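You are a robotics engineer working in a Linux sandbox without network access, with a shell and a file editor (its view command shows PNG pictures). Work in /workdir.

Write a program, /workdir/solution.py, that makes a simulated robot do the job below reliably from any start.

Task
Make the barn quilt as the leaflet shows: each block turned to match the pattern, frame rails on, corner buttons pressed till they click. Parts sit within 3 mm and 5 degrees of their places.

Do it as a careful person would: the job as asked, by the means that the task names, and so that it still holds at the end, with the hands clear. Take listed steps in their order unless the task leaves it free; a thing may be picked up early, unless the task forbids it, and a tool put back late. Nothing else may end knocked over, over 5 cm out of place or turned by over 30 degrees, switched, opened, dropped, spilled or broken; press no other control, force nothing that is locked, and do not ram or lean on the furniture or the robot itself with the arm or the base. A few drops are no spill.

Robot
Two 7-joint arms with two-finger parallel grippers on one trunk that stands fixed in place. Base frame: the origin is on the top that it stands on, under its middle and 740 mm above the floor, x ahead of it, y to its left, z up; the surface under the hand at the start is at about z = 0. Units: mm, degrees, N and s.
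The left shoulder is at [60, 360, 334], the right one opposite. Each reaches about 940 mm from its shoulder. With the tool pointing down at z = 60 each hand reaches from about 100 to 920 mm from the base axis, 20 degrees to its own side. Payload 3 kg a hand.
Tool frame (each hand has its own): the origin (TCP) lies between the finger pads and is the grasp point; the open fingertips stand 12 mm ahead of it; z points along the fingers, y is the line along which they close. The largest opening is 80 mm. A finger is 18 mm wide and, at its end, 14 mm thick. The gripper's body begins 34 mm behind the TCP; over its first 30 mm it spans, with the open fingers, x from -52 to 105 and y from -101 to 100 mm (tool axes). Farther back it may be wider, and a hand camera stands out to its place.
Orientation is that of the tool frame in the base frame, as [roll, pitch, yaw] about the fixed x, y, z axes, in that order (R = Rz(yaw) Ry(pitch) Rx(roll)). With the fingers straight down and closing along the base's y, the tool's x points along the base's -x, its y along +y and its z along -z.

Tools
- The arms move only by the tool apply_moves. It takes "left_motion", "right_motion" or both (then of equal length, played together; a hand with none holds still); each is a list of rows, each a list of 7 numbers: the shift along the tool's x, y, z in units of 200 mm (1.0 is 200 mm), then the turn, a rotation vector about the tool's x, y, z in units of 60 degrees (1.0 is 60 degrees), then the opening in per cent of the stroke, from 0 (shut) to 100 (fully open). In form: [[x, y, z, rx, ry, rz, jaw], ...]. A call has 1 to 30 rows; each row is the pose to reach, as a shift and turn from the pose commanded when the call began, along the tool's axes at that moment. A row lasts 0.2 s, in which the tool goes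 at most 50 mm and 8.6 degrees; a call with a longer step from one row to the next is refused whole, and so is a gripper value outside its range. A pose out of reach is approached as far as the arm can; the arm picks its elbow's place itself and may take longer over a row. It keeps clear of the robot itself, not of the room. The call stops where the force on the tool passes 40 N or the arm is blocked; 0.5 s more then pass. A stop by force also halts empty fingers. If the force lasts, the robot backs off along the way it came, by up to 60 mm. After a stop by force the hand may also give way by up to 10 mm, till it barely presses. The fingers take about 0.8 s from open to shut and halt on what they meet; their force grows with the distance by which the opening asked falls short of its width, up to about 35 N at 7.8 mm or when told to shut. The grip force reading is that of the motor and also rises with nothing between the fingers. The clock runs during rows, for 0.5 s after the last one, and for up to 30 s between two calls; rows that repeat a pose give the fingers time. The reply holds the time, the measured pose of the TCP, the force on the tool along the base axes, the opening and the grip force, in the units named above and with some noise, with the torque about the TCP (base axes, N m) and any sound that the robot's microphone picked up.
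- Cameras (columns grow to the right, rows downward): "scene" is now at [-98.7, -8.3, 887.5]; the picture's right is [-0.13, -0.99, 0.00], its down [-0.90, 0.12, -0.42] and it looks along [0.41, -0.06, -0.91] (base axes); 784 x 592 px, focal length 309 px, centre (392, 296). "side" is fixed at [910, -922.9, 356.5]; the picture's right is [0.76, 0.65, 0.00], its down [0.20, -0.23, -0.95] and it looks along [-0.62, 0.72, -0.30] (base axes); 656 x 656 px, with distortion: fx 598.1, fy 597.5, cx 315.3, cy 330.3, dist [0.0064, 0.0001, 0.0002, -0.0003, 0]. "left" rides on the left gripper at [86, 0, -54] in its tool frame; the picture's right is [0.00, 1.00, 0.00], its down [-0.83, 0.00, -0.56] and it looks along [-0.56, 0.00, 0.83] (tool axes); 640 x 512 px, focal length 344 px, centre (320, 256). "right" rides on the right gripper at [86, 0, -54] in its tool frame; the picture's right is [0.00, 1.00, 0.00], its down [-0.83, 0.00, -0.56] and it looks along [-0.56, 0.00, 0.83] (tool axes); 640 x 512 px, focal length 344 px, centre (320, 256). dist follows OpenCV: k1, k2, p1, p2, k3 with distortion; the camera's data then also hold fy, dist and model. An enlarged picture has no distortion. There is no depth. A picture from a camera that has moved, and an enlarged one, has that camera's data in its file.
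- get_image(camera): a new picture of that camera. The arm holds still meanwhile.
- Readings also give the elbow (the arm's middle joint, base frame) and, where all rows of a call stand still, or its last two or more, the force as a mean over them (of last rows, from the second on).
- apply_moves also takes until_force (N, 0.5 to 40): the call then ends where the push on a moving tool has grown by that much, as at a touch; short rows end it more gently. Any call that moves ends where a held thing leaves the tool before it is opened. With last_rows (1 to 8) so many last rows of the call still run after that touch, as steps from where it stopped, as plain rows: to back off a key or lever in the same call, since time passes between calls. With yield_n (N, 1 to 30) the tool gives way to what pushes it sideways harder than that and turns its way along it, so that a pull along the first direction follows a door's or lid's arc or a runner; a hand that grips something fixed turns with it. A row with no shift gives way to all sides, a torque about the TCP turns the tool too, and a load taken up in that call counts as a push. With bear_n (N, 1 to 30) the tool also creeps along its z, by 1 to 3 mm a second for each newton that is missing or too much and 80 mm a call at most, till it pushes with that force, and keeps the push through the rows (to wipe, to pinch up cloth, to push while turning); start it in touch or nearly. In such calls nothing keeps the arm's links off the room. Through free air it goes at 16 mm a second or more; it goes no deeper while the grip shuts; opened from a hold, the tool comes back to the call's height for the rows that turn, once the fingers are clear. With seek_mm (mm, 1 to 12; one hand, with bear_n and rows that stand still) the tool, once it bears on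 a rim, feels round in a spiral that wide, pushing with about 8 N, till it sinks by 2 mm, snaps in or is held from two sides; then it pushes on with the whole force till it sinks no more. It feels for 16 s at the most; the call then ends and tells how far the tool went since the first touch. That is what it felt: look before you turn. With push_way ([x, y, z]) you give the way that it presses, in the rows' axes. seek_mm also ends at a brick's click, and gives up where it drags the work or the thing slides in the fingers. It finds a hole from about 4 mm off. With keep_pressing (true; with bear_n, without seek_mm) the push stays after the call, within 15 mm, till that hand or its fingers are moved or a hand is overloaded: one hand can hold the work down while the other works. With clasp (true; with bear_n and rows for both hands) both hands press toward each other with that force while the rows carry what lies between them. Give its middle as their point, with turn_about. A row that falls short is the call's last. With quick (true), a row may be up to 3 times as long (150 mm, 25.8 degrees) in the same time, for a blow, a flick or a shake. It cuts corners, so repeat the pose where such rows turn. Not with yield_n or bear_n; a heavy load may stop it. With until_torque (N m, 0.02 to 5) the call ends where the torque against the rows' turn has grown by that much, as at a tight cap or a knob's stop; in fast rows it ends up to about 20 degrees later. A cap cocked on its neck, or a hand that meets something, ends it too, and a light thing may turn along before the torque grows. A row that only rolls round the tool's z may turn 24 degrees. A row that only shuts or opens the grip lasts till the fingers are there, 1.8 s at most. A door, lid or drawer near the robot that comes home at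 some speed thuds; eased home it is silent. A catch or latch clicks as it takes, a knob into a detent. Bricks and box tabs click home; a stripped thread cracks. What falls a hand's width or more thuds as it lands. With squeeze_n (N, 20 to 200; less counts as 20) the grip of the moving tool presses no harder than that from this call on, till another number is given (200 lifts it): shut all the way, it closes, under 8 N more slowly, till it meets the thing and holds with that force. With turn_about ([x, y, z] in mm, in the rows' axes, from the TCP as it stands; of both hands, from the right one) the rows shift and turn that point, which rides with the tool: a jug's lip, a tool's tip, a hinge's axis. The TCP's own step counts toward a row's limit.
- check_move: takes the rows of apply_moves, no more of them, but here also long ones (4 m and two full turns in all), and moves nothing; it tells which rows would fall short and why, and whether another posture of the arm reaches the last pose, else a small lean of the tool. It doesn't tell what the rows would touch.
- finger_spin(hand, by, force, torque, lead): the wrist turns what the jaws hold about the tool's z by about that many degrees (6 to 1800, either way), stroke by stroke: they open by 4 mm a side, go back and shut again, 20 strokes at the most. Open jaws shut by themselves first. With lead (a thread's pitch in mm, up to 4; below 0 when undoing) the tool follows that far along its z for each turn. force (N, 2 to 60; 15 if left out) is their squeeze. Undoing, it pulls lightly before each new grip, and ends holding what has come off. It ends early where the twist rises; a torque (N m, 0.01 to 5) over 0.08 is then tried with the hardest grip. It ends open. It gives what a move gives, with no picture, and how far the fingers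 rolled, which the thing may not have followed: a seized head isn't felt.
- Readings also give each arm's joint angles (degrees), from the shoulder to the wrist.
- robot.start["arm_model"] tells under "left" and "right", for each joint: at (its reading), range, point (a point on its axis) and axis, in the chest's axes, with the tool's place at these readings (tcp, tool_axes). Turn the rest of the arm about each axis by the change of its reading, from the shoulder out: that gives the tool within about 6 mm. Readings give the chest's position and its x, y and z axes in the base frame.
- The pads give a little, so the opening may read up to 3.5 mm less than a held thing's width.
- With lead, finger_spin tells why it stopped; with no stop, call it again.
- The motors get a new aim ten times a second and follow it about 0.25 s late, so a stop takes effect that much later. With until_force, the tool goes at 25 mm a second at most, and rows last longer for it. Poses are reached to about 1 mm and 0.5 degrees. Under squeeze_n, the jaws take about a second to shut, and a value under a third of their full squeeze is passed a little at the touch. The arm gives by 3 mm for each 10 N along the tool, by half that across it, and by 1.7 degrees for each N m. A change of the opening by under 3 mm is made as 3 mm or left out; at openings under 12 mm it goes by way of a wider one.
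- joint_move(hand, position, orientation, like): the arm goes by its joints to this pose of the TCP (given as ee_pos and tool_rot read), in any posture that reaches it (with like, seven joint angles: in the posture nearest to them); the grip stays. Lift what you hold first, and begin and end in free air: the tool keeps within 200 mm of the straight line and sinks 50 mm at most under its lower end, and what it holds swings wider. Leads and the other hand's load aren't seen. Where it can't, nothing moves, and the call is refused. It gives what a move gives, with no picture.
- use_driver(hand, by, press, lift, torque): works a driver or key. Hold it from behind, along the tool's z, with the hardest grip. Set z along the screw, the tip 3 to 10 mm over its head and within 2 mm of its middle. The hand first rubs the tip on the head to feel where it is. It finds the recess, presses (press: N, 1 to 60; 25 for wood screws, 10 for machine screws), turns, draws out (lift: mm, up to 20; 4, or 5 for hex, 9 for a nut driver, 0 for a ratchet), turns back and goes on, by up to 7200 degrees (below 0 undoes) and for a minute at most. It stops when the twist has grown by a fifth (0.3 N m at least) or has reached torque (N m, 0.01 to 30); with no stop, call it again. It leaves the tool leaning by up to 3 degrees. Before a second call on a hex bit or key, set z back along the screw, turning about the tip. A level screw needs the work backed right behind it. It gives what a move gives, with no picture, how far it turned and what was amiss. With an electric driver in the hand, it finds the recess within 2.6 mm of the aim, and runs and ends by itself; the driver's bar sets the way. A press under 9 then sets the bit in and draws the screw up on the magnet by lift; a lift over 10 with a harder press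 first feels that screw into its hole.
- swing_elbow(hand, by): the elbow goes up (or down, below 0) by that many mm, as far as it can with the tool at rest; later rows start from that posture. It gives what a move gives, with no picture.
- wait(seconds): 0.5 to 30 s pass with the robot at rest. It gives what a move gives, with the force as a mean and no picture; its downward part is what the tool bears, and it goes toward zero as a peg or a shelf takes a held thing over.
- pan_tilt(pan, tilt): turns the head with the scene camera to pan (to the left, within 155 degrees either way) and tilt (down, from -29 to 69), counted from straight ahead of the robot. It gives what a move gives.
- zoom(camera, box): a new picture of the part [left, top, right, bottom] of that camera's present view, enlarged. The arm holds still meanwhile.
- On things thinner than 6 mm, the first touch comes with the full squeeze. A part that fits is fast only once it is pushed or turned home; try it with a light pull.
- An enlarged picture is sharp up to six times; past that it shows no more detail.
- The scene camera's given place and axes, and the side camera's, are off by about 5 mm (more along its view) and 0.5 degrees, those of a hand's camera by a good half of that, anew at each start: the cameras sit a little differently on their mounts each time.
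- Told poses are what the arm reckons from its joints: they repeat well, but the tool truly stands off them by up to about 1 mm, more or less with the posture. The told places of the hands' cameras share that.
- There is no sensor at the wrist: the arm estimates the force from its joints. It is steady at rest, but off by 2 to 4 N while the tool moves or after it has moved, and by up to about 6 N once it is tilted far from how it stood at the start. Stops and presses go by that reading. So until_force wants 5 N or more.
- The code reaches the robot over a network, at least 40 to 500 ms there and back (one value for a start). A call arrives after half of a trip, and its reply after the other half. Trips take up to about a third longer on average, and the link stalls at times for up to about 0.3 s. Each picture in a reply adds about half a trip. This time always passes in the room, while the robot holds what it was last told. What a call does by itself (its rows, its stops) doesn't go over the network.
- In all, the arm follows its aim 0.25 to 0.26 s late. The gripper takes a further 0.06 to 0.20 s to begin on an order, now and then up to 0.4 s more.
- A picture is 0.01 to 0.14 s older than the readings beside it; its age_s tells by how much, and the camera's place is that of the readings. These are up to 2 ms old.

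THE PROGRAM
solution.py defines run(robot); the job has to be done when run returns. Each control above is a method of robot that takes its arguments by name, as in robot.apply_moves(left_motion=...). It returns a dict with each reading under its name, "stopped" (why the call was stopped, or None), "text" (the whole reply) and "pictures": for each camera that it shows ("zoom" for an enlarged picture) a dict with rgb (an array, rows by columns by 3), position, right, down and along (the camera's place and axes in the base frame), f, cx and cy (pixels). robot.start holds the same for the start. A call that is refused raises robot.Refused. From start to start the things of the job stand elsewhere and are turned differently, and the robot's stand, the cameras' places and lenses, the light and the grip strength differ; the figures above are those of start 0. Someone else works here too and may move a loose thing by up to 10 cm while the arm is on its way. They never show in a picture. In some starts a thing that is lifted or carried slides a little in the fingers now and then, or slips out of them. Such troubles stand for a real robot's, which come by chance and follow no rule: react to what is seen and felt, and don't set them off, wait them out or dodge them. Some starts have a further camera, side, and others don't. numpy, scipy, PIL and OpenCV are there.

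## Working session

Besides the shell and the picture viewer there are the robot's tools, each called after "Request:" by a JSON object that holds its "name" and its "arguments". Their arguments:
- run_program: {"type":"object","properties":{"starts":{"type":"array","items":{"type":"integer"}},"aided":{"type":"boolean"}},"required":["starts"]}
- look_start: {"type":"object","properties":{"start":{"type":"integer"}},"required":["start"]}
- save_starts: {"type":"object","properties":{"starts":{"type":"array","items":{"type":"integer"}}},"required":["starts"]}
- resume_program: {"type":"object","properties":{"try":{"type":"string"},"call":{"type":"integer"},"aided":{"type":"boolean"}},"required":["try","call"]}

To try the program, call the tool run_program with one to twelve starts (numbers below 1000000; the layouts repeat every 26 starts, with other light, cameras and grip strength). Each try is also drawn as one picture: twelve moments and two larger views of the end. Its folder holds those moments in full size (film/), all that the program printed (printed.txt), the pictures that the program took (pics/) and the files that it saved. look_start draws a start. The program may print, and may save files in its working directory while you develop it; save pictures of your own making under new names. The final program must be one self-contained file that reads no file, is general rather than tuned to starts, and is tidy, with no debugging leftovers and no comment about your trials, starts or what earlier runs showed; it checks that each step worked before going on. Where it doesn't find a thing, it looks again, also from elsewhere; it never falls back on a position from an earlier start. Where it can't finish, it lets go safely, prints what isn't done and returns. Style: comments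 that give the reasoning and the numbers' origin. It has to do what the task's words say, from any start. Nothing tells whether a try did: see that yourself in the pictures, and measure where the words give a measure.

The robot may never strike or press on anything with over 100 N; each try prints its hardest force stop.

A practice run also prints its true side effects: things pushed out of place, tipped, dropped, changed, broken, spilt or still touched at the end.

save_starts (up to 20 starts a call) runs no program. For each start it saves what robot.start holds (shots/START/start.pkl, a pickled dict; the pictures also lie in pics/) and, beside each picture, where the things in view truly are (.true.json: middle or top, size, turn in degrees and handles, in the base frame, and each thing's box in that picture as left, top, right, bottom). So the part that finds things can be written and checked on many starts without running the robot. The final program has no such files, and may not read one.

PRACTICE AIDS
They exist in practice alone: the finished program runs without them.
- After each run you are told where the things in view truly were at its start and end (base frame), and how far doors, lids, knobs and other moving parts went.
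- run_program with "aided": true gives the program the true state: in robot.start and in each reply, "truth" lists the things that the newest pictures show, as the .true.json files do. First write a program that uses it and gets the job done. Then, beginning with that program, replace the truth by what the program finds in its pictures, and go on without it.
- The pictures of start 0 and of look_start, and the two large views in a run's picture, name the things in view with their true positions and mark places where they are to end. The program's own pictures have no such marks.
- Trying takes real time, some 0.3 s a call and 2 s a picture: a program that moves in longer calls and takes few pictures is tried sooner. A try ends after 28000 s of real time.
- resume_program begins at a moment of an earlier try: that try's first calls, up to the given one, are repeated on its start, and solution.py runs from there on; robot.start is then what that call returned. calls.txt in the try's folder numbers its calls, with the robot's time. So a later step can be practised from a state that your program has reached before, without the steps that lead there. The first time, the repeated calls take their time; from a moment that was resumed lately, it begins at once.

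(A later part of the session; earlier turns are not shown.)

```bash
cd /workdir && sed -n 1,330p src/i_job.py
```

```text
# ------------------------------------------------------------------- getting about and looking

# Postures to wait in, a raised and a low one; the first joint is chosen for the table at hand.
FOLDS = np.array([(0, -18, 0, -75, 0, 57, 0), (0, -10, 0, -125, 0, 115, 0)], float)


class Scout:
    """Moves the empty hands and keeps the map.  One arm works at a time; the other is parked."""

    def __init__(self, robot):
        self.rig, self.map = Rig(robot), None
        self.parking = {}
        self.main = None      # the hand that builds

    def say(self, text):
        print(f"{self.rig.reading['time_s']:.0f} s: {text}")

    def motion(self, hand):
        """The arm's freedom with the other one parked, or as it stands if it has no parking yet."""
        other = self.parking.get(OTHER[hand], self.rig.posture(OTHER[hand]))
        return Motion(hand, self.map.room, other, self.rig.refused[hand])

    def rise(self, hand):
        """Bring a hand that is near the table up into free air."""
        rig = self.rig
        tool = rig.tool(hand)
        lowest = apply(tool, EMPTY_HAND)[:, 2].min()
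        if lowest < FREE_AIR + 10:
            lift = max(self.map.ground().top + 5 - lowest, 0)
            way = self.motion(hand).way_out(rig.posture(hand), tool, finger_points(rig.width(hand))[::2], lift)
            rig.move(hand, way[0] if way else [shift(z=lift) @ tool])
        if rig.openings[hand] > AJAR:
            rig.jaws(hand, AJAR)

    def travel(self, hand, q):
        rig = self.rig
        if apart(hand, rig.posture(hand), q) > 8:
            self.park(OTHER[hand])
            self.rise(hand)
            route = self.motion(hand).route(rig.posture(hand), q)
            if route is None:
                rig.refused[hand].append(tool_at(hand, q))
                raise Setback(f"there is no way for the {hand} arm")
            rig.swing(hand, route)

    def park(self, hand):
        if apart(hand, self.rig.posture(hand), self.parking[hand]) > 80:
            self.rise(hand)
            route = self.motion(hand).route(self.rig.posture(hand), self.parking[hand])
            if route is None:
                raise Setback(f"there is no way for the {hand} arm")
            self.rig.swing(hand, route)

    def choose_parking(self, hand):
        """Park where the arm neither hides the table from the head camera nor stands over it."""
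        rig, room = self.rig, self.map.room
        spots = apply(room.table, lattice(np.linspace(-0.7, 0.6, 12), np.linspace(-0.8, 0.8, 20), [0]) * [*room.half, 0])
        rays = room.eye + np.linspace(0.1, 1, 20)[:, None] * (spots - room.eye)[:, None]
        columns = spots[:, None] + lattice([0], [0], (300, 400, 500, 600))

        def cost(q):
            balls = ball_centres(hand, link_frames(hand, q))
            return ((ball_gaps(rays, balls, BALL_RADIUS).min(1) < 0).mean() + abs(q[0] - rig.posture(hand)[0]) / 3000
                    + (ball_gaps(columns, balls, BALL_RADIUS).min(1) < 100).mean())

        options = np.array([fold + [azimuth, *[0] * 6] for fold in FOLDS for azimuth in range(-150, 151, 25)])
        options = options[self.motion(hand).in_free_air(options).min(1) > 25]
        for q in sorted(options, key=cost):
            route = self.motion(hand).route(rig.posture(hand), q)
            if route:
                rig.swing(hand, route)
                self.parking[hand] = q
                return
        self.parking[hand] = rig.posture(hand)

    def hand_view(self, hand):
        view = self.rig.look(hand)
        self.map.hide_fixtures(view)
        return view

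    def look(self, hand):
        """Update the map from a hand camera; gives the things that it showed."""
        view = self.hand_view(hand)
        fit = self.map.track_board(view)
        return self.map.observe(view, SIGHT) + [self.map.board] * bool(fit)

    def views_round(self, hand, point, distance, tilts):
        """Views of a point from three sides, as far apart as may be; none if it is out of reach."""
        stands = self.motion(hand).viewpoints(point, distance, tilts)[:16]
        trio = max(itertools.combinations(stands, 3), default=(), key=lambda trio: sum(
            min(abs(wrap(a[1] - b[1])), 100) ** 0.5 for a, b in itertools.combinations(trio, 2)))
        views = []
        for q, _ in sorted(trio, key=lambda stand: stand[0][6]):
            self.travel(hand, q)
            views.append(self.hand_view(hand))
        return views

    def calibrate(self, hand):
        """Find a hand camera's true mount from views of the board, if the hand gets there."""
        camera, board = self.rig.cameras[hand], self.map.board
        views = [] if camera.calibrated else self.views_round(hand, board.T[:3, 3] + [0, 0, STUD_TOP], 215, (10, 30))
        if views and not calibrate(camera, views, board, self.map.area_near(board.T[:3, 3], 130)):
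            self.map.stale = True
            raise Setback(f"the {hand} camera did not find the board")

    def head_views(self):
        """The whole table from the head, then six enlarged pieces of it, with the arms parked."""
        room = self.map.room
        for hand in SHOULDERS:
            self.park(hand)
        whole = self.rig.look("scene")
        middles = apply(room.table, lattice((-0.4, 0.35), (-0.57, 0, 0.57), [0]) * [*room.half, 0])
        views = [whole] + [self.rig.zoom(whole, middle, 290) for middle in middles]
        for view in views:
            self.map.hide_fixtures(view)
        return views

    def prepare(self):
        """Clear the view, map the table and calibrate the cameras against the board."""
        rig = self.rig
        if self.map is None:
            self.map = Map(Room(rig.look("scene")))
        for hand in SHOULDERS:
            if hand not in self.parking:      # the hands may start beside the top of the leaflet
                rig.move(hand, [shift(z=max(LEAFLET_TOP + 110 - rig.tool(hand)[2, 3], 1)) @ rig.tool(hand)], opening=AJAR)
                self.choose_parking(hand)
        room, board = self.map.room, self.map.board
        x, y = room.table[:2, 3]
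        rig.call(rig.robot.pan_tilt, pan=float(np.degrees(np.arctan2(y, x + 100))), tilt=66)
        views = self.head_views()
        self.map.survey(views)
        from_head = board.T
        main = min(SHOULDERS, key=lambda hand: gap(shift(*SHOULDERS[hand]), from_head))
        self.calibrate(main)
        # The head camera's error, mostly under 15 mm, is much the same all over the table.
        from_hand = board.T
        if gap(from_hand, from_head) > 15:      # or else the board was moved meanwhile
            views = self.head_views()
            self.map.survey(views)
            from_head, board.T = board.T, from_hand
        if gap(from_hand, from_head) < 45:
            error = from_hand[:3, 3] - from_head[:3, 3]
            rig.cameras["scene"].mount[:3, 3] += error @ views[0].told[:3, :3]
            room.table, room.leaflet = shift(*error) @ room.table, shift(*error) @ room.leaflet
        self.map.survey(views)
        self.main = main

    def hands_for(self, point):
        """The hands in the order in which to send them to a point; the builder has a head start."""
        return sorted(SHOULDERS, key=lambda hand: np.linalg.norm(point[:2] - SHOULDERS[hand]) - 200 * (hand == self.main))

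    def find_near(self, kind, point):
        """Look closely for a part that is not on the map, however it lies; tells whether one is there."""
        point = np.r_[point[:2], 15]
        for hand in self.hands_for(point):
            self.calibrate(hand)
            views = self.views_round(hand, point, STRAY_SIGHT, (-8, 10, 30))      # slanting views tell heights best
            if views:
                for view in views:
                    self.map.track_board(view)
                T = self.map.seat_taken(views, kind)
                if T is None:
                    T = find_stray([self.map.news(view, kind) for view in views], kind, self.map.area_near(point, 150), self.map.ground())
                print("stray", kind.name, T is not None and (T[:3, 3], lean_of(T), yaw_of(T)))
                if T is not None:
                    self.map.add_found(Part(kind, T, STRAY_SIGHT / views[0].focal))
                for view in views:
                    self.map.observe(view, SIGHT)
                return T is not None
        return False

    def search(self, kind):
        """Look until every part of a kind is accounted for: from the head, then with a hand at
        whatever has its colours and wherever the head can't see."""
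        views = self.head_views()
        self.map.survey(views)
        for spot in self.map.odd_spots(views[1:], kind)[:4]:
            if self.map.lacks(kind):
                self.find_near(kind, spot)
        for _ in range(12):
            spot = self.map.blind_spot(self.map.board.T[:3, 3])
            if spot is None or not self.map.lacks(kind):
                break
            self.map.give_up_on(spot)
            for hand in self.hands_for(spot):
                stands = [q for q, _ in self.motion(hand).viewpoints(spot, 260)[:8]]
                if stands:
                    self.travel(hand, min(stands, key=lambda q: effort(q, self.rig.posture(hand))))
                    self.look(hand)
                    break


# --------------------------------------------------------------------- taking and setting down

OVER_QUILT = QUILT_TOP + 3      # the last look at a held part has its underside this high


class Handler(Scout):
    """Takes things and sets them down, and checks each stage of that."""

    def __init__(self, robot):
        super().__init__(robot)
        self.holding = None      # the plan whose thing the fingers have closed on
        self.in_doubt = None     # the part that has left the map and is not yet known to be down
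        self.blocked = None      # a place that would not take its part

    def take(self, make_plan):
        """Go to the thing of a plan, measure it from near by and grip it.  make_plan gives the
        best plan for what is known at the time.  Gives the plan that was followed, or None."""
        rig, plan = self.rig, make_plan()
        if plan is None:
            return None
        hand = plan.hand
        self.calibrate(hand)
        for _ in range(3):
            self.travel(hand, plan.entry)
            self.look(hand)
            plan = make_plan()
            if plan is None:
                return None
            if apart(hand, plan.entry, rig.posture(hand)) < 25:
                break
        else:
            self.travel(hand, plan.entry)
        thing, before = plan.thing, plan.thing.T
        rig.jaws(hand, plan.opening)
        rig.move(hand, [shift(z=HOVER) @ before @ plan.grasp])
        # Someone may have moved it meanwhile, so it is measured once more just before the grip.
        there = thing in self.look(hand) or thing in self.map.parts and thing.blur < CLOSE_UP
        if not there or gap(thing.T, before) > 10 or angle_between(thing.T, before) > 8:
            raise Setback("the thing is not where it was")
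        grip = thing.T @ plan.grasp
        if self.map.ground([thing]).headroom(grip, hand_points(plan.opening - 3)) < -1:
            raise Setback("there is no room for the fingers")
        rig.confirm(hand, [grip] + plan.way)
        if gap(rig.tool(hand), grip) > 1.5:
            rig.move(hand, [shift(z=HOVER) @ grip])
        if thing in self.map.parts:
            self.map.parts.remove(thing)
            self.in_doubt = thing
        if rig.feel(hand, grip, 8, 4.0):
            rig.refused[hand].append(grip)
            raise Setback("the fingers met something on the way down")
        self.holding = plan
        rig.jaws(hand, 0)
        self.check_grip()
        return plan

    def gripping(self):
        """The pads give, so the opening may read up to 3.5 mm under the width of what is held."""
        return -4 < self.rig.width(self.holding.hand) - self.holding.width < 2

    def check_grip(self):
        if not self.gripping():
            raise Setback("the fingers don't hold what they should")

    def held_pose(self):
        return self.rig.tool(self.holding.hand) @ inverse(self.holding.grasp)

    def measure_held(self):
        """Correct the grasp to what the hand camera shows; gives the board's fit in the same
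        picture, or None.  The pads fix a part across them; between them it can slide and pitch."""
        plan = self.holding
        kind, view, guess = plan.thing.kind, self.rig.look(plan.hand), self.held_pose()
        self.check_grip()
        at_pads = np.eye(6)      # takes a step of the part to the step that the pads feel
        at_pads[:3, 3:] = np.cross(np.eye(3), plan.grasp[:3, 3]).T
        at_pads = np.kron(np.eye(2), turn(2, -heading(plan.grasp))[:3, :3]) @ at_pads
        fit, slid = (Fit([view], guess, kind.pieces, at_pads.T @ prior @ at_pads, spans) for prior, spans in (
            (doubt([1, 1, 0.7], [0.5, 0.3, 0.5]), (2.5, 1.5)), (doubt([4, 1, 4], [0.7, 4, 0.7]), (9, 4, 1.5))))
        print("held counts", fit.count, slid.count, fit.visible, step_of(inverse(fit.T) @ slid.T) * [1, 1, 1, 57, 57, 57])
        if slid.count > 1.15 * fit.count + 2:      # stray edges must not pass for a slide
            fit = slid
        if fit.share > 0.3:      # else it has no outline against its background, and touch must tell
            plan.grasp = inverse(fit.T) @ self.rig.tool(plan.hand)
        view.hide(apply(self.held_pose(), kind.corners * [1.06, 1.06, 1]))
        self.map.hide_fixtures(view)
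        return self.map.track_board(view)

    def let_go(self, height):
        """Open by 5 mm a side, which the neighbours leave room for, and go up by so much."""
        plan = self.holding
        if self.in_doubt:
            self.in_doubt.T = self.held_pose()
        self.rig.jaws(plan.hand, min(max(self.rig.width(plan.hand), plan.width - 1) + 11, STROKE))
        self.holding = None
        self.rig.move(plan.hand, [shift(z=height) @ self.rig.tool(plan.hand)])

    def way_to(self, goal):
        """A new way for the held part from where it is, or None."""
        plan, hand = self.holding, self.holding.hand
        found = carry_way(self.motion(hand), self.map.ground(), self.rig.posture(hand),
                          Part(plan.thing.kind, self.held_pose()), plan.width, plan.grasp, goal)
        return found and found[0]

    def carry(self, way):
        """Follow a way up to where it goes straight down."""
        last = min(k for k, T in enumerate(way) if gap(T, way[-1]) < 0.5 and angle_between(T, way[-1]) < 0.5)
        self.rig.move(self.holding.hand, way[:last + 1], stride=20)
        self.check_grip()

    def set_aside(self, goal, way):
        rig, plan = self.rig, self.holding
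        part = plan.thing
        self.carry(way)
        if not part.toppled():
            self.measure_held()
        end = goal @ plan.grasp
        end = shift(z=release_lift(self.map.ground(), end, plan.width)) @ end
        rig.move(plan.hand, [shift(z=OVER_QUILT) @ end])
        rig.feel(plan.hand, end, 8, 2.5)
        self.check_grip()
        self.let_go(HOVER)
        if not part.astray():      # else it has yet to fall onto its face, and is looked for
            self.map.add_found(Part(part.kind, part.T, np.inf))
            self.in_doubt = None
        self.say(f"the {plan.hand} hand has set a {part.kind.name} aside")

    def put_down(self):
        """Bring a part that can't go where it was meant to onto the bare table, or else lower it
        where it is."""
        rig, plan = self.rig, self.holding
        part = Part(plan.thing.kind, self.held_pose())
        goals = [(plan.thing.T, 3, None)] + self.map.free_spots(part, self.main, ())
        for goal, _, _ in sorted(goals, key=lambda goal: goal[1])[:30] * (not plan.abandoned):
            way = self.way_to(goal)
            if way:
                plan.abandoned = True
```

```bash
cd /workdir && sed -n 330,640p src/i_job.py
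```

```text
                plan.abandoned = True
                return self.set_aside(goal, way)
        rig.feel(plan.hand, shift(z=-part.corners()[:, 2].min()) @ rig.tool(plan.hand), 7, 2.5)
        self.let_go(HOVER)

    def line_up(self):
        """Bring the held part over its place, seen in the same picture as the part itself, so
        that the errors of arm and camera cancel.  Gives the tool's pose for letting go."""
        rig, plan, board = self.rig, self.holding, self.map.board
        hand, kind, goal, height = plan.hand, plan.thing.kind, plan.goal, 0.0
        on_board = inverse(board.T) @ kind.nearest_turn(board.T @ plan.place.on_board, goal)
        for _ in range(7):
            fit = self.measure_held()
            before, goal, height = goal, board.T @ on_board, fit.T[2, 3] if fit else height
            if gap(goal, before) > 12 or angle_between(goal, before) > 6:      # the board was moved
                way = self.way_to(goal)
                if way is None:
                    raise Setback("the place has gone out of reach")
                self.carry(way)
                continue
            above = shift(z=height + OVER_QUILT - BOARD_TOP) @ goal
            miss = np.abs(apply(self.held_pose(), kind.corners) - apply(above, kind.corners)).max(0)
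            print("miss", miss, "grasp", plan.grasp[:3, 3], fit and (fit.share, fit.T[:3, 3], yaw_of(fit.T)))
            touched = miss.max() > 0.5 and rig.feel(hand, above @ plan.grasp, 8, 4.0)
            if touched:      # the part hangs lower than it seemed to
                plan.grasp = shift(z=np.clip(self.held_pose()[2, 3] - QUILT_TOP, 0, 8)) @ plan.grasp
                rig.move(hand, [shift(z=6) @ rig.tool(hand)])
            elif miss[2] < 4 and miss[:2].max() < 1.5:
                return shift(z=height + release_lift(self.map.ground(), goal @ plan.grasp, plan.width)) @ goal @ plan.grasp
        raise Setback(f"the {kind.name} does not line up with its place")

    def entered(self, end):
        """Friction may stop a part on the chamfer of its stud or pin; let go, it slides on."""
        self.check_grip()
        below = QUILT_TOP - 3.5 if self.holding.thing.kind.round else STUD_TOP
        return self.held_pose()[2, 3] < below or self.rig.tool(self.holding.hand)[2, 3] < end[2, 3] + 2

    def lower_in(self):
        """Lower the held part into its place; where it catches on a rim, look again, then feel for it."""
        rig, hand = self.rig, self.holding.hand
        for by_feel in (False, True, True):
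            end = self.line_up()
            above = rig.tool(hand)
            rig.feel(hand, end, 7, 1.5)
            print("down", self.held_pose()[2, 3], (end @ inverse(self.holding.grasp))[2, 3], rig.reading[hand + "_contact_force"])
            if by_feel and not self.entered(end):
                rig.seek(hand)
                print("seek", rig.reading["text"][-300:])
                rig.move(hand, [shift(z=release_lift(self.map.ground(), rig.tool(hand), self.holding.width)) @ rig.tool(hand)])
            if self.entered(end):
                return
            rig.move(hand, [above])
        self.blocked = self.holding.place
        raise Setback(f"the {self.holding.thing.kind.name} does not go into its place")

    def press_home(self, hand, place):
        """Press with shut fingers on the part below them, ever harder until it is down or, if it
        is a button, clicks.  Their height tells whether it sits, and a picture which way round."""
        rig, kind, tips = self.rig, place.kind, finger_points(0)
        rig.jaws(hand, 0)
        start, seated = rig.tool(hand), BOARD_TOP + kind.height
        for force in (15, 25, 36) if kind.round else (9, 20, 20, 20):      # a cocked part goes down in jerks
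            rig.feel(hand, shift(z=seated - 3 - 0.4 * force - apply(start, tips)[:, 2].min()) @ start, force, 1.2)
            height, clicked = apply(rig.tool(hand), tips)[:, 2].min() - seated, rig.heard_click()
            print("press", force, height, rig.reading[hand + "_contact_force"], clicked)
            down = abs(height) < (3 if clicked else 1.5)
            if down and (clicked or not kind.round):
                break
        rig.move(hand, [start])
        self.rise(hand)
        view, place.filled = self.hand_view(hand), down
        self.map.track_board(view)
        share = colour_share(view, kind, self.map.board.T @ place.on_board, kind.top_colours)
        print("share", share)
        if not down or share < 0.75:
            place.filled = False
            raise Setback(f"the {kind.name} does not sit in its place")
        self.in_doubt = None
        self.say(f"a {kind.name} is in place")

    def fill(self):
        """Put the held part into its place."""
        plan = self.holding
        plan.place.pressed_again = False
        self.carry(plan.way)
        self.lower_in()
        top = self.held_pose()[2, 3] + plan.thing.kind.height
        self.let_go(top + 6 - apply(self.rig.tool(plan.hand), finger_points(0))[:, 2].min())
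        self.press_home(plan.hand, plan.place)

    def press_in(self, hand, part):
        """A part that has dropped into a place only needs pressing; tells whether that was tried."""
        place = self.map.board.place_under(part)
        if place is None or place.pressed_again:
            return False
        motion, fingers, top = self.motion(hand), finger_points(AJAR)[::2], part.corners()[:, 2].max()
        starts = np.array([grasp_pose(*part.T[:2, 3], top + 8, yaw, tilt) for tilt in (0, 15, 30) for yaw in range(0, 360, 20)])
        postures, costs = motion.solve(shift(z=BOARD_TOP + part.kind.height - top - 8) @ starts, fingers)
        for k in np.argsort(costs, kind="stable")[:min(8, np.isfinite(costs).sum())]:
            entry = motion.way_out(postures[k], starts[k], fingers)
            if entry:
                self.travel(hand, entry[1])
                self.map.parts.remove(part)
                self.in_doubt, place.pressed_again = part, True
                self.rig.move(hand, [shift(z=HOVER) @ starts[k]])
                if self.rig.feel(hand, starts[k], 8, 4.0):
                    raise Setback("the fingers met something on the way down")
                self.press_home(hand, place)
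                return True
        return False

    def free_hands(self):
        if self.holding and self.in_doubt and self.gripping():
            self.put_down()
        if self.holding:
            self.let_go(HOVER)
        for hand in SHOULDERS:
            self.rise(hand)

    def recover(self):
        """After a setback: free the hands, and bring the map up to date before anything else moves."""
        self.free_hands()
        if self.in_doubt:
            part = self.in_doubt
            found = self.find_near(part.kind, part.T[:3, 3])
            self.in_doubt = None
            if not found:
                self.search(part.kind)
        if self.blocked:      # a part that was lost may lie in it
            point, self.blocked = (self.map.board.T @ self.blocked.on_board)[:3, 3], None
            for kind in filter(self.map.lacks, STEPS):
                self.find_near(kind, point)
        if self.map.stale:
            self.map.survey(self.head_views())


# ----------------------------------------------------------------------------------- the job

PATIENCE = 20      # steps in a row without a part placed; clearing the board's way takes up to 8


class Job(Handler):
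    """Decides what to do next."""

    def __init__(self, robot):
        super().__init__(robot)
        self.board_goal = []      # where the board is to be slid, once that has been chosen
        self.idle = 0             # the steps since a part was last placed

    def plan(self, hand, parts, goals, aside):
        parts = [part for part in parts if part in self.map.parts]
        if not parts or not goals:
            return None
        ground = self.map.ground(parts if aside else ())
        # Setting a part aside to grip it anew is better than straining; if that didn't help, anything goes.
        worst = 2.5 if self.idle < 2 else np.inf
        return plan_transfer(self.motion(hand), ground, parts, goals, aside, self.rig.posture(hand), worst)

    def place_one(self, hand, kind):
        board = self.map.board
        plan = self.take(lambda: self.plan(hand, self.map.loose(kind), [
            (board.T @ place.on_board @ T, 0, place) for place in board.open_places(kind) for T in kind.turns], False))
        if plan:
            self.fill()
        return bool(plan)

    def move_aside(self, hand, part, shunned=()):
        plan = self.take(lambda: self.plan(hand, [part], self.map.free_spots(part, self.main, shunned), True))
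        if plan:
            self.set_aside(plan.goal, plan.way)
        return bool(plan)

    def sweep(self, goal):
        """What the board covers on its way to a goal, with 8 mm to spare, and the parts in it."""
        swept = apply(np.array([self.map.board.T, goal]), SLAB * 1.08).reshape(-1, 3)
        return swept, [part for part in self.map.parts if overlap(part.corners(), swept) > 0]

    def board_goals(self):
        """Poses of the board with every place in reach, those that mean the least work first."""
        board, motion, options = self.map.board, self.motion(self.main), []
        for x, y, spin in lattice(*[np.arange(-180, 181, 15)] * 2, (0, 12, -12, 24, -24, 40, -40)):
            goal = shift(x, y) @ board.T @ turn(2, spin)
            if 300 < motion.polar(goal)[0] < 500:
                swept, in_way = self.sweep(goal)
                if self.map.room.clearance(swept).min() > 0:
                    options.append((np.hypot(x, y) + abs(spin) + 150 * len(in_way), len(options), goal))
        for _, _, goal in sorted(options):
            # The places have to stay in reach if the slide ends a few mm off its goal.
            if all(serves(motion, shift(*off) @ goal, board.places) for off in lattice((-3, 3), (-3, 3))):
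                yield goal

    def make_room(self):
        """If some places are out of the arm's reach, take a step toward sliding the bare board
        to where none is: set aside a part in its way, or slide it.  Tells whether it did."""
        board = self.map.board
        if board.seated() or serves(self.motion(self.main), board.T, board.places):
            return False
        stuck = []
        for goal in itertools.islice(itertools.chain(self.board_goal, self.board_goals()), 25):
            self.board_goal = [goal]
            swept, in_way = self.sweep(goal)
            if not in_way:
                if self.slide_board(goal):
                    return True
            elif not any(part in stuck for part in in_way):
                if any(self.move_aside(self.main, part, [swept]) for part in in_way):
                    return True
                stuck += in_way
        return False

    def slide_board(self, goal):
        hand, board = self.main, self.map.board
        plan = self.take(lambda: plan_slide(self.motion(hand), self.map.ground(), board, goal))
        if plan:
            self.map.stale = True
            self.rig.move(hand, plan.way, stride=15)
            board.T = levelled(self.held_pose())
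            self.let_go(HOVER)
            self.rise(hand)
            self.map.stale, self.board_goal = board not in self.look(hand), []
            self.say("the board is slid into easy reach")
        return bool(plan)

    def clear_beside(self, part):
        """Set aside the nearest neighbour of a part that can be moved; tells whether one could."""
        others = [other for kind in STEPS for other in self.map.loose(kind) if other is not part and gap(other.T, part.T) < 130]
        return any(self.move_aside(hand, other) for other in sorted(others, key=lambda other: gap(other.T, part.T))
                   for hand in self.hands_for(other.T[:3, 3]))

    def step(self, kind):
        """One step toward the next place of a kind, by the simplest means that has a plan."""
        for stray in self.map.strays():
            hands = self.hands_for(stray.T[:3, 3])
            if any(means(hand, stray) for means in (self.press_in, self.move_aside) for hand in hands) or self.clear_beside(stray):
                return
        if self.make_room():
            return
        if not self.map.loose(kind):
            self.search(kind)
            if not self.map.loose(kind):
                raise Setback(f"no {kind.name} is to be seen that lies free")
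        for hand in (self.main, OTHER[self.main]):
            if self.place_one(hand, kind) or any(self.move_aside(hand, part) for part in self.map.loose(kind)):
                return
        if not any(self.clear_beside(part) for part in self.map.loose(kind)):
            self.map.stale = True
            for refused in self.rig.refused.values():      # what was in the way may be gone by now
                refused.clear()
            raise Setback(f"no {kind.name} can be reached")

    def inspect(self):
        """With the arms parked, see from the head that every place shows its colours.  A part
        that doesn't is looked at from near by, like one that fell."""
        for hand in SHOULDERS:
            self.park(hand)
        board = self.map.board
        view = self.rig.zoom(self.rig.look("scene"), board.T[:3, 3], 170)
        T = Fit([view], board.T, board.pieces(view), doubt([4, 4, 1], [0.2, 0.2, 1])).T
        shares = [colour_share(view, place.kind, T @ place.on_board, place.kind.top_colours) for place in board.places]
        print("inspect", np.round(shares, 2).tolist())
        for place, share in zip(board.places, shares):
            if share < 0.6:
                place.filled, self.in_doubt = False, Part(place.kind, board.T @ place.on_board)
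                raise Setback(f"a {place.kind.name} does not look right")

    def to_do(self):
        """The kinds of the parts that are not in place, in the leaflet's order."""
        return [place.kind for place in (self.map.board if self.map else Board(np.eye(4))).open_places()]

    def build(self):
        """Tells whether the quilt was finished."""
        fewest = len(self.to_do())
        while self.idle < PATIENCE:
            try:
                if self.main is None:
                    self.prepare()
                self.recover()
                if not self.to_do():
                    self.inspect()
                    return True
                self.step(self.to_do()[0])
            except Setback as setback:
                self.say(setback)
            self.idle = 0 if len(self.to_do()) < fewest else self.idle + 1
            fewest = min(fewest, len(self.to_do()))
        return False

    def withdraw(self):
        """Put down what is held and park the arms."""
        for _ in range(4 * bool(self.parking)):
            try:
                self.free_hands()
                for hand in self.parking:
                    self.park(hand)
                return
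            except Setback as setback:
                self.say(setback)


def run(robot):
    job = Job(robot)
    if job.build():
        job.say("the quilt is finished")
    else:
        job.withdraw()
        to_do = job.to_do()
        job.say("not done: " + (", ".join(f"{to_do.count(kind)} x {kind.name}" for kind in STEPS if kind in to_do) or "the last check"))
```

```bash
cd /workdir && cat dev/fake.py | cut -c1-220; cat dev/sim.py | cut -c1-220
```

```text
# kinematic stand-in for the robot with a flat-shaded renderer (development only)
from scipy.spatial import ConvexHull
import time as _t
class FakeRefused(Exception): pass
def _faces(P):
    h=ConvexHull(P);out={}
    for e,s in zip(h.equations,h.simplices): out.setdefault(tuple(np.round(e,3)),set()).update(s)
    return [(np.array(e[:3]),P[list(v)]) for e,v in out.items()]
_FC={}
def faces(P):
    k=P.tobytes()
    if k not in _FC:_FC[k]=_faces(P)
    return _FC[k]
class Fake:
    Refused=FakeRefused
    def __init__(s,i,seed=0,trouble=None):
        s.start=pickle.load(open(f'/workdir/shots/{i}/start.pkl','rb'));s.room,s.board,s.parts=layout(i,seed);s.rng=rng=np.random.default_rng(seed*100+i)
        s.q=postures(s.start);s.w={h:80. for h in s.q};s.held={h:None for h in s.q};s.t=0;s.head=s.start['pictures']['scene'];s.log=[];s.calls=0;s.pics=0;s.trouble=trouble;s.minclear=(99,None)
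        s.err={h:nudge(np.r_[rng.normal(0,1.7,3),rng.normal(0,.003,3)]) for h in s.q};s.err['scene']=nudge(np.r_[rng.normal(0,3,3),rng.normal(0,.004,3)])
        v=View(s.head,Camera());s.tab=np.median(v.rgb[v.labels==TABLE],0);s.hue=v.camera.table_hue;s.last=None
    def col(s,c,g): a,b=HUES[c,:2]+s.hue;return np.clip(np.array([np.exp(a),1,np.exp(b)])*(g+6)-6,0,255)
    def reading(s,stopped=None,text=''):
        s.calls+=1;r={'stopped':stopped,'text':text,'time_s':s.t}
        for h,q in s.q.items():
            T=tool_at(h,q);r.update({h+'_ee_pos':T[:3,3].round(1).tolist(),h+'_tool_rot':Rotation.from_matrix(T[:3,:3]).as_euler('xyz',degrees=True).round(1).tolist(),h+'_width':s.w[h],h+'_joint angles':((q-ZEROS[h])*SIG
        return r
    def solids(s,without=None): return [apply(s.board.T,P) for P in s.board.solids()]*(without is not s.board)+[p.corners() for p in s.parts if p is not without]
    def hit(s,h,T):
        """how deep the hand or its load is in the ground"""
        th=s.held[h] and s.held[h][0];P=apply(T,np.r_[finger_points(s.w[h]),HAND_UNDERSIDE]);deep=-P[:,2].min()
        if th is not None and th is not s.board:
            U=T@s.held[h][1];pl=s.place_of(th.kind,U,2.2)
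            if U[2,3]<-.3 or pl and U[2,3]<11.7: return 1
            if not pl: P=np.r_[P,apply(U,th.kind._rim(0,-.5)),apply(U,th.kind.top*[1,1,0])]
        P=P[P[:,2]<46]
        for S in s.solids(th) if len(P) else []:
            lo,hi=S.min(0),S.max(0);Q=P[((P>lo)&(P<hi)).all(1)]
            for x in Q:
                if cv2.pointPolygonTest(footprint(S),(float(x[0]),float(x[1])),True)>.3: deep=max(deep,hi[2]-x[2])
        return deep
    def place_of(s,kind,U,tol):
        for pl in s.board.open_places(kind):
            G=kind.nearest_turn(s.board.T@pl.on_board,U)
            if np.abs((apply(G,kind.corners)-apply(U,kind.corners))[:,:2]).max()<tol: return pl
    def watch(s,h):
        m=Motion(h,s.room,s.q[OTHER[h]],[]);c=m.gaps(s.q[h],finger_points(s.w[h])).min()
        if c<s.minclear[0] and s.t>8: s.minclear=(round(float(c),1),round(s.t),why(m,s.q[h],finger_points(s.w[h])),[f.name for f in traceback.extract_stack()[-6:-1]],np.int32(s.q[h]).tolist(),np.int32(s.q[OTHER[h]]).toli
    def setq(s,h,q):
        s.q[h]=q
        if s.held[h]:
            th,G=s.held[h];th.T=tool_at(h,q)@G
            if th is s.board:
                th.T=levelled(th.T)
                if any(overlap(p.corners(),apply(th.T,SLAB))>0 for p in s.parts): s.log.append('board shoves a part')
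    def jaw(s,h,w):
        T=tool_at(h,s.q[h])
        if s.held[h]:
            if w<s.w[h]+1: return
            s.drop(h)
        if w<s.w[h]:
            for p in s.parts:
                L=inverse(T)@p.T;c=apply(L,p.kind.corners);tip=apply(inverse(p.T),apply(T,finger_points(0)))
                if tip[:,2].min()<p.kind.height-2 and c[:,0].min()<0<c[:,0].max() and abs(L[1,3])<s.w[h]/2 and w<2*p.kind.half[1] and np.abs(apply(inverse(p.T),T[None,:3,3])[0,:2]).max()<p.kind.half[0]+5:
                    d=0 if p.kind.round else wrap(heading(T)-yaw_of(p.T),90);p.T=p.T@turn(2,d);L=inverse(T)@p.T;L[1,3]=0
                    s.held[h]=(p,L);s.w[h]=2*p.kind.half[1]-.6;return
            b=inverse(s.board.T)@T
            if apply(T,finger_points(0))[:,2].min()<22 and np.abs(b[:2,3]).max()<60 and w<26: s.held[h]=(s.board,inverse(b));s.w[h]=25.4;return
        s.w[h]=w
    def drop(s,h):
        th=s.held[h][0];s.held[h]=None
        if th is s.board: return
        pl=s.place_of(th.kind,th.T,2.2) if th.T[2,3]<33 else None
        if pl:
            G=th.kind.nearest_turn(s.board.T@pl.on_board,th.T);s.log.append(round(float(np.abs((apply(G,th.kind.corners)-th.corners())[:,:2]).max()),1));pl.filled=True;s.parts.remove(th)
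        else:
            z=max([S[:,2].max() for S in s.solids(th) if overlap(S,th.corners())>0],default=0)
            if th.T[2,3]-z>3 or z: s.log.append(f'fell {th.kind.name} {th.T[2,3]:.0f}->{z:.0f}')
            th.T=levelled(th.T,z)
    def poses(s,kw):
        h=[h for h in s.q if h+'_motion' in kw][0];rows=np.array(kw[h+'_motion']);assert 1<=len(rows)<=30 and rows[:,6].min()>=0 and rows[:,6].max()<=100
        T0=tool_at(h,s.q[h]);return h,T0,[T0@nudge(r[:6]*ROW_UNITS) for r in rows],rows[:,6]*.8
    def ik(s,h,q,T):
        for k in range(3):
            q,ok=reach(h,q[None],(T@nudge(step_of(inverse(tool_at(h,q))@T)*(k>0)))[None],8,LOWEST-2,HIGHEST+2);q=q[0]
            if not ok[0] or np.linalg.norm(tool_at(h,q)[:3,3]-T[:3,3])<.25: break
        return q,ok[0]
    def apply_moves(s,until_force=None,bear_n=None,seek_mm=None,push_way=None,**kw):
        if seek_mm: s.log.append('seek');return s.reading()
        h,A,P,W=s.poses(kw);s.t+=.7
        for a,b in zip([A]+P,P):
            if np.linalg.norm(a[:3,3]-b[:3,3])>50 or angle_between(a,b)>8.6: raise FakeRefused('step')
        for T,w in zip(P,W):
            d=np.linalg.norm(T[:3,3]-A[:3,3]);s.t+=max(.2,d/25 if until_force else 0)
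            if len(P)==1 or abs(w-s.w[h])>1 and not s.held[h]: s.jaw(h,w)
            if s.trouble and s.trouble(s,h): return s.reading('the held thing left the tool')
            for U in between(A,T,1.0 if until_force else 10):
                if s.hit(h,U)>0 and s.hit(h,U)>s.hit(h,A):
                    if not until_force: s.log.append(f'CRASH t={s.t:.0f}')
                    q,_=s.ik(h,s.q[h],A);s.setq(h,q);return s.reading('force','heard: snap')
                A=U
            q,ok=s.ik(h,s.q[h],T)
            if not ok: s.log.append('short');return s.reading()
            s.setq(h,q)
            if d>8: s.watch(h)
        return s.reading()
    def check_move(s,**kw):
        h,A,P,W=s.poses(kw);q=s.q[h]
        for k,T in enumerate(P):
            for U in between(A,T):
                q,ok=reach(h,q[None],U[None],8,LOWEST-2,HIGHEST+2);q=q[0]
                if not ok[0]: return {'text':f'would fall short: row {k+1} ('}
            A=T
        return {'text':'every row is in reach'}
    def joint_move(s,hand,position,orientation,like):
        q=np.array(like)*SIGNS[hand]+ZEROS[hand];q0=s.q[hand];Q=q0+np.linspace(0,1,12)[:,None]*(q-q0);P=tool_at(hand,Q)[:,:3,3]
        if P[:,2].min()<min(P[0,2],P[-1,2])-50: raise FakeRefused('sinks')
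        for x in Q:
            s.setq(hand,x);s.watch(hand)
            if s.hit(hand,tool_at(hand,x))>0: s.log.append('CRASH jm')
        s.t+=1.2+np.abs(q-q0).max()/60;return s.reading()
    def wait(s,seconds): s.t+=seconds+.2;return s.reading()
    def pan_tilt(s,pan,tilt):
        p=s.head;R=turn(2,pan-np.degrees(np.arctan2(p['along'][1],p['along'][0])))[:3,:3];s.head=dict(p,**{k:R@p[k] for k in('right','down','along')});return s.reading()
    def get_image(s,camera):
        if camera=='scene' and s.t<2: return {'pictures':{camera:s.head}}
        if camera=='scene': return {'pictures':{camera:s.render(s.head,camera,(592,784))}}
        C=tool_at(camera,s.q[camera])@CAMERA
        return {'pictures':{camera:s.render(dict(position=C[:3,3],right=C[:3,0],down=C[:3,1],along=C[:3,2],f=344.,cx=320.,cy=256.),camera,(512,640))}}
    def zoom(s,camera,box):
        p=s.head;k=784/(box[2]-box[0]);assert box[0]>=0 and box[1]>=0 and box[2]<=784 and box[3]<=592
        return {'pictures':{'zoom':s.render(dict(p,f=p['f']*k,cx=(p['cx']-box[0])*k,cy=(p['cy']-box[1])*k),'scene',(592,784))}}
    def render(s,p,name,shape):
        s.pics+=1;s.t+=.3;T=pose(p['position'],Rotation.from_matrix(np.c_[p['right'],p['down'],p['along']]).as_matrix())@s.err[name];eye=T[:3,3]
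        im=np.zeros((shape[0]*2,shape[1]*2,3),np.uint8);im[:]=s.col(WHITE,120);c=np.array([p['cx'],p['cy']])*2-.5
        def poly(P,col):
            L=(P-eye)@T[:3,:3];f=L[:,2]>8
            if not f.any(): return
            if not f.all():
                a,b=L[f][:,None],L[~f][None];L=np.r_[L[f],(a+(b-a)*((a[...,2:]-8)/(a[...,2:]-b[...,2:]))).reshape(-1,3)]
            u=c+2*p['f']*L[:,:2]/L[:,2:];hull=cv2.convexHull(np.float32(u))
            if np.abs(u).max()>4000:
                a,hull=cv2.intersectConvexConvex(hull,np.float32([[-9,-9],[1600,-9],[1600,1300],[-9,1300]]))
                if hull is None or a<=0: return
            cv2.fillConvexPoly(im,np.int32(hull*16),[float(x) for x in col],shift=4)
        def solid(U,P,cl,g,side=.72):
            for n,F in faces(P):
                n=U[:3,:3]@n;F=apply(U,F)
                if n@(eye-F[0])>0: poly(F,s.col(cl,g*(1 if n[2]>.6 else side)))
        poly(np.c_[s.room.area(),np.zeros(4)],s.tab);poly(apply(s.room.leaflet,LEAFLET_SOLID),s.col(WHITE,200))
        solid(s.board.T,SLAB,WOOD,70);items=[]
        G={YELLOW:150,RED:40,BLUE:70,GREEN:75,WHITE:190}
        def part(k,U):
            solid(U,k.corners,k.colour,G[k.colour])
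            if k.patch is not None: poly(apply(U,k.patch),s.col(WHITE,190))
        for pl in s.board.places:
            U=s.board.T@pl.on_board
            if pl.filled: items.append((U,lambda k=pl.kind,U=U:part(k,U)))
            else: items.append((U,lambda k=pl.kind,U=U:(solid(U,np.r_[PEGS[k],PEGS[k][PEGS[k][:,2]<PEGS[k][:,2].max()]*[1,1,0]],WOOD,135,.6))))
        items+=[(q.T,lambda q=q:part(q.kind,q.T)) for q in s.parts]
        for U,f in sorted(items,key=lambda it:(it[0][2,3]>13,-np.linalg.norm(it[0][:2,3]-eye[:2]))): f()
        poly(circle(50,0,42),(30,30,32));poly(PLATE_MIDDLE+lattice(*[(-1,1)]*3)*PLATE_HALF,(30,30,32));poly(np.r_[POLE_FOOT+circle(18,0),POLE_FOOT+circle(18,0)+780*POLE_AXIS],(30,30,32))
        for h,q in s.q.items():
            F=link_frames(h,q)
            for b,r,l in zip(ball_centres(h,F),BALL_RADIUS,BALL_LINK):
                d=b-eye
                if (h!=name or l<5) and np.linalg.norm(d)>1.2*r: poly(b+circle(r,0,sides=12)[:,:2]@np.linalg.svd(d[None])[2][1:],s.col(WHITE,200))
            for sd in (1,-1): poly(apply(F[8],(lattice((-9,9),(0,14),(-8,-4 if s.held[h] else 12))+[0,s.w[h]/2,0])*[1,sd,1]),(30,30,32))
        im=cv2.resize(im,shape[::-1],interpolation=cv2.INTER_AREA);s.last=im;return dict(p,rgb=im)
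import os;os.environ['OMP_NUM_THREADS']=os.environ['OPENBLAS_NUM_THREADS']='1'
exec(open('/workdir/dev/load.py').read());exec(open('/workdir/dev/world.py').read());exec(open('/workdir/dev/diag.py').read());exec(open('/workdir/dev/fake.py').read())
import io,contextlib,traceback,copy
cv2.setNumThreads(1)
if os.path.exists('/workdir/dev/troubles.py'): exec(open('/workdir/dev/troubles.py').read())
_step=Job.step
def snap(i,n): return pickle.load(open(f'/workdir/dev/sim/{i}_{n}.pkl','rb'))
def one(i,seed=0,trouble=None):
    f=Fake(i,seed,trouble);out=io.StringIO();t0=time.time();n=[0]
    f.start=dict(f.start,pictures={'scene':f.start['pictures']['scene']})
    for x in glob.glob(f'/workdir/dev/sim/{i}_*.pkl'): os.remove(x)
    def step(job,*a):
        n[0]+=1;print('STEP',n[0]);last,f.last=f.last,None;pickle.dump((job,a),open(f'/workdir/dev/sim/{i}_{n[0]}.pkl','wb'));f.last=last
        if n[0]>60: raise RuntimeError('too many steps')
        return _step(job,*a)
    Job.step=step
    with contextlib.redirect_stdout(out):
        try: run(f)
        except Exception: traceback.print_exc(file=out);cv2.imwrite(f'/workdir/dev/sim/{i}.png',f.last[:,:,::-1]) if f.last is not None else 0
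    Job.step=_step
    open(f'/workdir/dev/sim/{i}.txt','w').write(out.getvalue());L=out.getvalue().splitlines();notes=[];k=0
    for l in L:
        if l.startswith('STEP'): k=l[5:]
        elif re.match(r'\d+ s: ',l) and 'is in place' not in l and 'finished' not in l:
            m=l.split(': ',1)[1];a=re.match(r'the (\w)\w+ hand has set a (\w)',m)
            m=a[1].upper()+a[2] if a else 'SLIDE' if 'is slid' in m else f'#{k} '+m.replace('the ','')[:34]
            if not notes or a or notes[-1].split(' ',1)[-1]!=m.split(' ',1)[-1]: notes.append(m)
    print(i,'OK' if not f.board.open_places() and 'Traceback' not in out.getvalue() else f'FAIL{17-len(f.board.open_places())}',f't={f.t:.0f} cpu={time.time()-t0:.0f} e={max([x for x in f.log if not isinstance(x,str)],de
if __name__=='__main__':
    os.makedirs('/workdir/dev/sim',exist_ok=True)
    for i in sys.argv[1:]: one(int(i),int(os.environ.get('SEED',0)),Trouble(int(i)+100*int(os.environ.get('SEED',0))) if os.environ.get('TROUBLE') else None)
```

```bash
cd /workdir && cp -r src dev/src_v4 && cat > /tmp/e1.py <<'EOF'
exec(open('/workdir/dev/sub.py').read())
sub('f_plan.py','''SHOULDER, LIMB = (BALL_LINK >= 1) & (BALL_LINK <= 3), (BALL_LINK >= 3) & (BALL_LINK <= 7)
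''','''SHOULDER, LIMB = (BALL_LINK >= 1) & (BALL_LINK <= 3), (BALL_LINK >= 3) & (BALL_LINK <= 7)
ROOT, FOREARM = BALL_LINK <= 2, (BALL_LINK == 5) & (BALL_CENTRE[:, 2] > -120)
''')
sub('f_plan.py','''        # The robot won't take a posture with the elbow both folded shut and swung far to the side.
        swing = np.abs(np.sin(np.radians(q[..., 1:3])).prod(-1, keepdims=True))
        gaps.append(np.maximum(300 * (0.47 - swing), 5 * (q[..., 3:4] + 161)))
''','''        # The robot won't fold its forearm to within about 22 mm of the shoulder.
        gaps.append(ball_gaps(balls[..., FOREARM, :], balls[..., ROOT, :], BALL_RADIUS[ROOT]) - BALL_RADIUS[FOREARM] - 28)
''')
sub('g_rig.py','''        back, jaw = inverse(self.tool(hand)), float(np.clip(100 * self.openings[hand] / STROKE, 0, 100))
        return {hand + "_motion": [(step_of(back @ T) / ROW_UNITS).tolist() + [jaw] for T in poses]}
''','''        back, jaw = inverse(self.tool(hand)), float(np.clip(100 * self.openings[hand] / STROKE, 0, 100))
        steps = np.array([step_of(back @ T) for T in poses])
        for last, rotation in zip(steps[:, 3:], steps[1:, 3:]):
            if np.linalg.norm(rotation - last) > np.pi:      # past half a turn, keep to the same way round
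                rotation *= 1 - 2 * np.pi / np.linalg.norm(rotation)
        return {hand + "_motion": [step.tolist() + [jaw] for step in steps / ROW_UNITS]}
''')
sub('g_rig.py','''            poses, waypoints = poses[:22], poses[22:]
            self.call(self.robot.apply_moves, **self.rows(hand, poses))
''','''            poses, waypoints, expected = poses[:22], poses[22:], self.posture(hand)
            for T in poses:
                expected = reach(hand, [expected], T[None], 6, LOWEST - 2.5, HIGHEST + 2.5)[0][0]
            self.call(self.robot.apply_moves, **self.rows(hand, poses))
''')
sub('g_rig.py','''                raise Setback(f"the {hand} hand fell short of its aim: {self.reading['stopped'] or 'out of reach'}")
''','''                raise Setback(f"the {hand} hand fell short of its aim: {self.reading['stopped'] or 'out of reach'}")
            if apart(hand, self.posture(hand), expected) > 80:      # what was planned from here on is no longer safe
                self.refused[hand].append(poses[-1])
                raise Setback(f"the {hand} arm has swung its elbow out of the planned way")
''')
sub('f_plan.py','''        don't cover it, with the yaw of each; the least awkward and the first tilt come first."""''','''        don't cover it, with the yaw and cost of each; the least awkward and the first tilt come first."""''')
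sub('f_plan.py','''        return [(postures[k], heading(poses[k])) for k in''','''        return [(postures[k], heading(poses[k]), costs[k]) for k in''')
sub('i_job.py','''        """Views of a point from three sides, as far apart as may be; none if it is out of reach."""''','''        """Views of a point from three sides, as far apart as is easy; none if it is out of reach."""''')
sub('i_job.py','''            min(abs(wrap(a[1] - b[1])), 100) ** 0.5 for a, b in itertools.combinations(trio, 2)))
        views = []
        for q, _ in sorted''','''            min(abs(wrap(a[1] - b[1])), 100) ** 0.5 - (a[2] + b[2]) / 2 for a, b in itertools.combinations(trio, 2)))
        views = []
        for q, _, _ in sorted''')
sub('i_job.py','''[q for q, _ in self.motion(hand).viewpoints(spot, 260)[:8]]''','''[q for q, _, _ in self.motion(hand).viewpoints(spot, 260)[:8]]''')
sub('i_job.py','''        if not there or gap(thing.T, before) > 10 or angle_between(thing.T, before) > 8:
''','''        if not there and thing in self.map.parts:      # something is there, but it doesn't lie flat
            self.map.parts.remove(thing)
            self.in_doubt = thing
        if not there or gap(thing.T, before) > 10 or angle_between(thing.T, before) > 8:
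''')
sub('f_plan.py','''            yield frame @ grasp, tilts[tilt] + 4 * abs(offset) + 1.2 * shallow''','''            yield frame @ grasp, tilts[tilt] + np.hypot(x, y) / 6 + 1.2 * shallow''')
sub('f_plan.py','''    just above the tallest thing on the table, so that a slip is a short fall."""
    height = max(ground.top, QUILT_TOP) + 18
    start, end = part.T @ grasp, goal @ grasp
''','''    just above the tallest thing on the table, so that a slip is a short fall; held off its middle,
    it may droop and is carried higher."""
    start, end = part.T @ grasp, goal @ grasp
    height = max(ground.top, QUILT_TOP) + 18 + gap(start, part.T @ shift(z=part.kind.height / 2)) / 2
''')
sub('i_job.py','''        """Correct the grasp to what the hand camera shows; gives the board's fit in the same
        picture, or None.  The pads fix a part across them; between them it can slide and pitch."""
        plan = self.holding
        kind, view, guess = plan.thing.kind, self.rig.look(plan.hand), self.held_pose()''','''        """Correct the grasp to what the hand camera shows; gives the rest of that view.  The pads
        fix a part across them; between them it can slide and pitch."""
        plan = self.holding
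        kind, view, guess = plan.thing.kind, self.rig.look(plan.hand), self.held_pose()''')
sub('i_job.py','''        self.map.hide_fixtures(view)
        return self.map.track_board(view)
''','''        self.map.hide_fixtures(view)
        return view
''')
sub('i_job.py','''            fit = self.measure_held()
''','''            fit = self.map.track_board(self.measure_held())
''')
sub('i_job.py','''        if not part.toppled():
            self.measure_held()
''','''        if not part.toppled():
            self.map.observe(self.measure_held(), SIGHT)
            if any(Part(part.kind, goal).meets(other) for other in self.map.parts):
                raise Setback("something has come to lie in the chosen spot")
''')
EOF
python /tmp/e1.py && bash dev/build.sh && cat dev/diag.py | cut -c1-260 && cat dev/troubles.py | cut -c1-260; grep -n "^4 \|^23 " /tmp/fake_trouble.txt
```

```text
2388 solution.py
def why(m,q,load):
    frames=link_frames(m.hand,q);balls,tool=ball_centres(m.hand,frames),frames[8];mv,w,l=balls[MOVING],balls[WRIST],apply(tool,load)
    g={'room':m.room.clearance(mv)-BALL_RADIUS[MOVING],'other':ball_gaps(mv,*m.other)-18-BALL_RADIUS[MOVING],'self':ball_gaps(w,balls[SHOULDER],BALL_RADIUS[SHOULDER])-BALL_RADIUS[WRIST]-12,'low':balls[LIMB,2]-BALL_RADIUS[LIMB]-45,'loadroom':m.room.clearance(l)
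    for h,at in SHOULDERS.items(): g['keep'+h[0]]=outside(np.linalg.norm(w[:,:2]-at,axis=-1)-BASE_RADIUS,w[:,2]-BASE_TOP)-KEPT_OFF
    C={'room':mv,'other':mv,'self':w,'keepl':w,'keepr':w}
    return {k:(int(v.min()),*([np.int32(C[k][v.argmin()]).tolist()] if k in C else [])) for k,v in g.items() if v.min()<5}
def best(m,poses,load,tags,n=4):
    res=[]
    for sw in (0,45,-45,80,-80):
        q,ok=reach(m.hand,first_guess(m.hand,poses,sw),poses,40);c=m.gaps(q,load).min(-1)
        res+=[(c[k],sw,k,q[k]) for k in np.flatnonzero(ok)]
    res.sort(key=lambda r:-r[0]);seen=set()
    for c,sw,k,q in res:
        if k in seen: continue
        seen.add(k);print('   ',m.hand,tags[k],sw,int(c),np.int32(q),why(m,q,load))
        if len(seen)>=n: break
def edges_pic(v,T,pieces,span=1.5):
    im=canvas(v);e=Edges(v,T,pieces,span);m=e.misfit(T)[0];sk=v.sketch(T,pieces).labels;im[cv2.morphologyEx(sk,cv2.MORPH_GRADIENT,np.ones((2,2)))>0]=(255,255,0)
    for p,d in zip(e.targets,m): cv2.circle(im,tuple(np.int32(p)),2,(0,255,0) if abs(d)<1.5 else (0,0,255),-1)
    return im

class Trouble:
    """random slips, slides and moved things for the stand-in robot"""
    def __init__(t,seed): t.rng=np.random.default_rng(seed);t.n=0
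    def __call__(t,s,h):
        if s.held[h] and s.held[h][0] is not s.board and s.held[h][0].T[2,3]>30:
            u=t.rng.uniform()
            if u<.012 and t.n<3:
                t.n+=1;p=s.held[h][0];s.drop(h);s.w[h]=.2;return True
            if u<.03:
                p,G=s.held[h];s.held[h]=(p,shift(t.rng.uniform(-2,2),0,t.rng.uniform(0,2))@turn(1,t.rng.uniform(-3,3))@G)
        return False
5:4 FAIL9 t=469 cpu=34 e=0.3  ['fell blue striped block 50->0', 'fell red triangle block 50->24', 'fell frame rail 35->24', 'CRASH t=445'] SLIDE, #6 a part has slipped out of fingers, Rr, #14 a part has slipped out of fingers, #15 right hand fell short of its aim: , #15 not done: 4 x frame rail, 4 x corn 
25:23 FAIL16 t=1197 cpu=215 e=1.0 (-5.0, 740, {'room': (-4, [730, -36, 271])}, ['travel', 'swing', 'joint_move', 'call', 'joint_move'], [1, 36, 20, -98, 25, 144, 142], [-50, -18, 0, -75, 0, 57, 0]) ['short', 'fell red triangle block 48->0', 'fell red triangle block 50->0', 'fell corner button 61->32'] SLIDE, #4 right hand fell shor
```

```bash
cd /workdir && diff -rq src dev/src_v4; grep -n "FOREARM" src/f_plan.py; grep -v "^held counts\|^miss\|^down\|^press\|^share" dev/sim/4.txt | tail -22 | cut -c1-200; echo ----; grep -v "^held counts\|^miss\|^down\|^press\|^share" dev/sim/23.txt | tail -30 | cut -c1-200
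```

```text
Files src/f_plan.py and dev/src_v4/f_plan.py differ
Files src/g_rig.py and dev/src_v4/g_rig.py differ
Files src/i_job.py and dev/src_v4/i_job.py differ
9:ROOT, FOREARM = BALL_LINK <= 2, (BALL_LINK == 5) & (BALL_CENTRE[:, 2] > -120)
70:        gaps.append(ball_gaps(balls[..., FOREARM, :], balls[..., ROOT, :], BALL_RADIUS[ROOT]) - BALL_RADIUS[FOREARM] - 28)
451 s: the right hand fell short of its aim: force
452 s: the right hand fell short of its aim: force
453 s: the right hand fell short of its aim: force
454 s: the right hand fell short of its aim: force
455 s: the right hand fell short of its aim: force
456 s: the right hand fell short of its aim: force
457 s: the right hand fell short of its aim: force
457 s: the right hand fell short of its aim: force
458 s: the right hand fell short of its aim: force
459 s: the right hand fell short of its aim: force
460 s: the right hand fell short of its aim: force
461 s: the right hand fell short of its aim: force
462 s: the right hand fell short of its aim: force
463 s: the right hand fell short of its aim: force
464 s: the right hand fell short of its aim: force
465 s: the right hand fell short of its aim: force
466 s: the right hand fell short of its aim: force
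466 s: the right hand fell short of its aim: force
467 s: the right hand fell short of its aim: force
468 s: the right hand fell short of its aim: force
469 s: the right hand fell short of its aim: force
469 s: not done: 4 x frame rail, 4 x corner button
----
1045 s: no corner button can be reached
STEP 35
1055 s: no corner button can be reached
STEP 36
1066 s: no corner button can be reached
STEP 37
1077 s: no corner button can be reached
STEP 38
1087 s: no corner button can be reached
STEP 39
1098 s: no corner button can be reached
STEP 40
1109 s: no corner button can be reached
STEP 41
1119 s: no corner button can be reached
STEP 42
1130 s: no corner button can be reached
STEP 43
1140 s: no corner button can be reached
STEP 44
1151 s: no corner button can be reached
STEP 45
1162 s: no corner button can be reached
STEP 46
1172 s: no corner button can be reached
STEP 47
1183 s: no corner button can be reached
STEP 48
1194 s: no corner button can be reached
1197 s: not done: 1 x corner button
```

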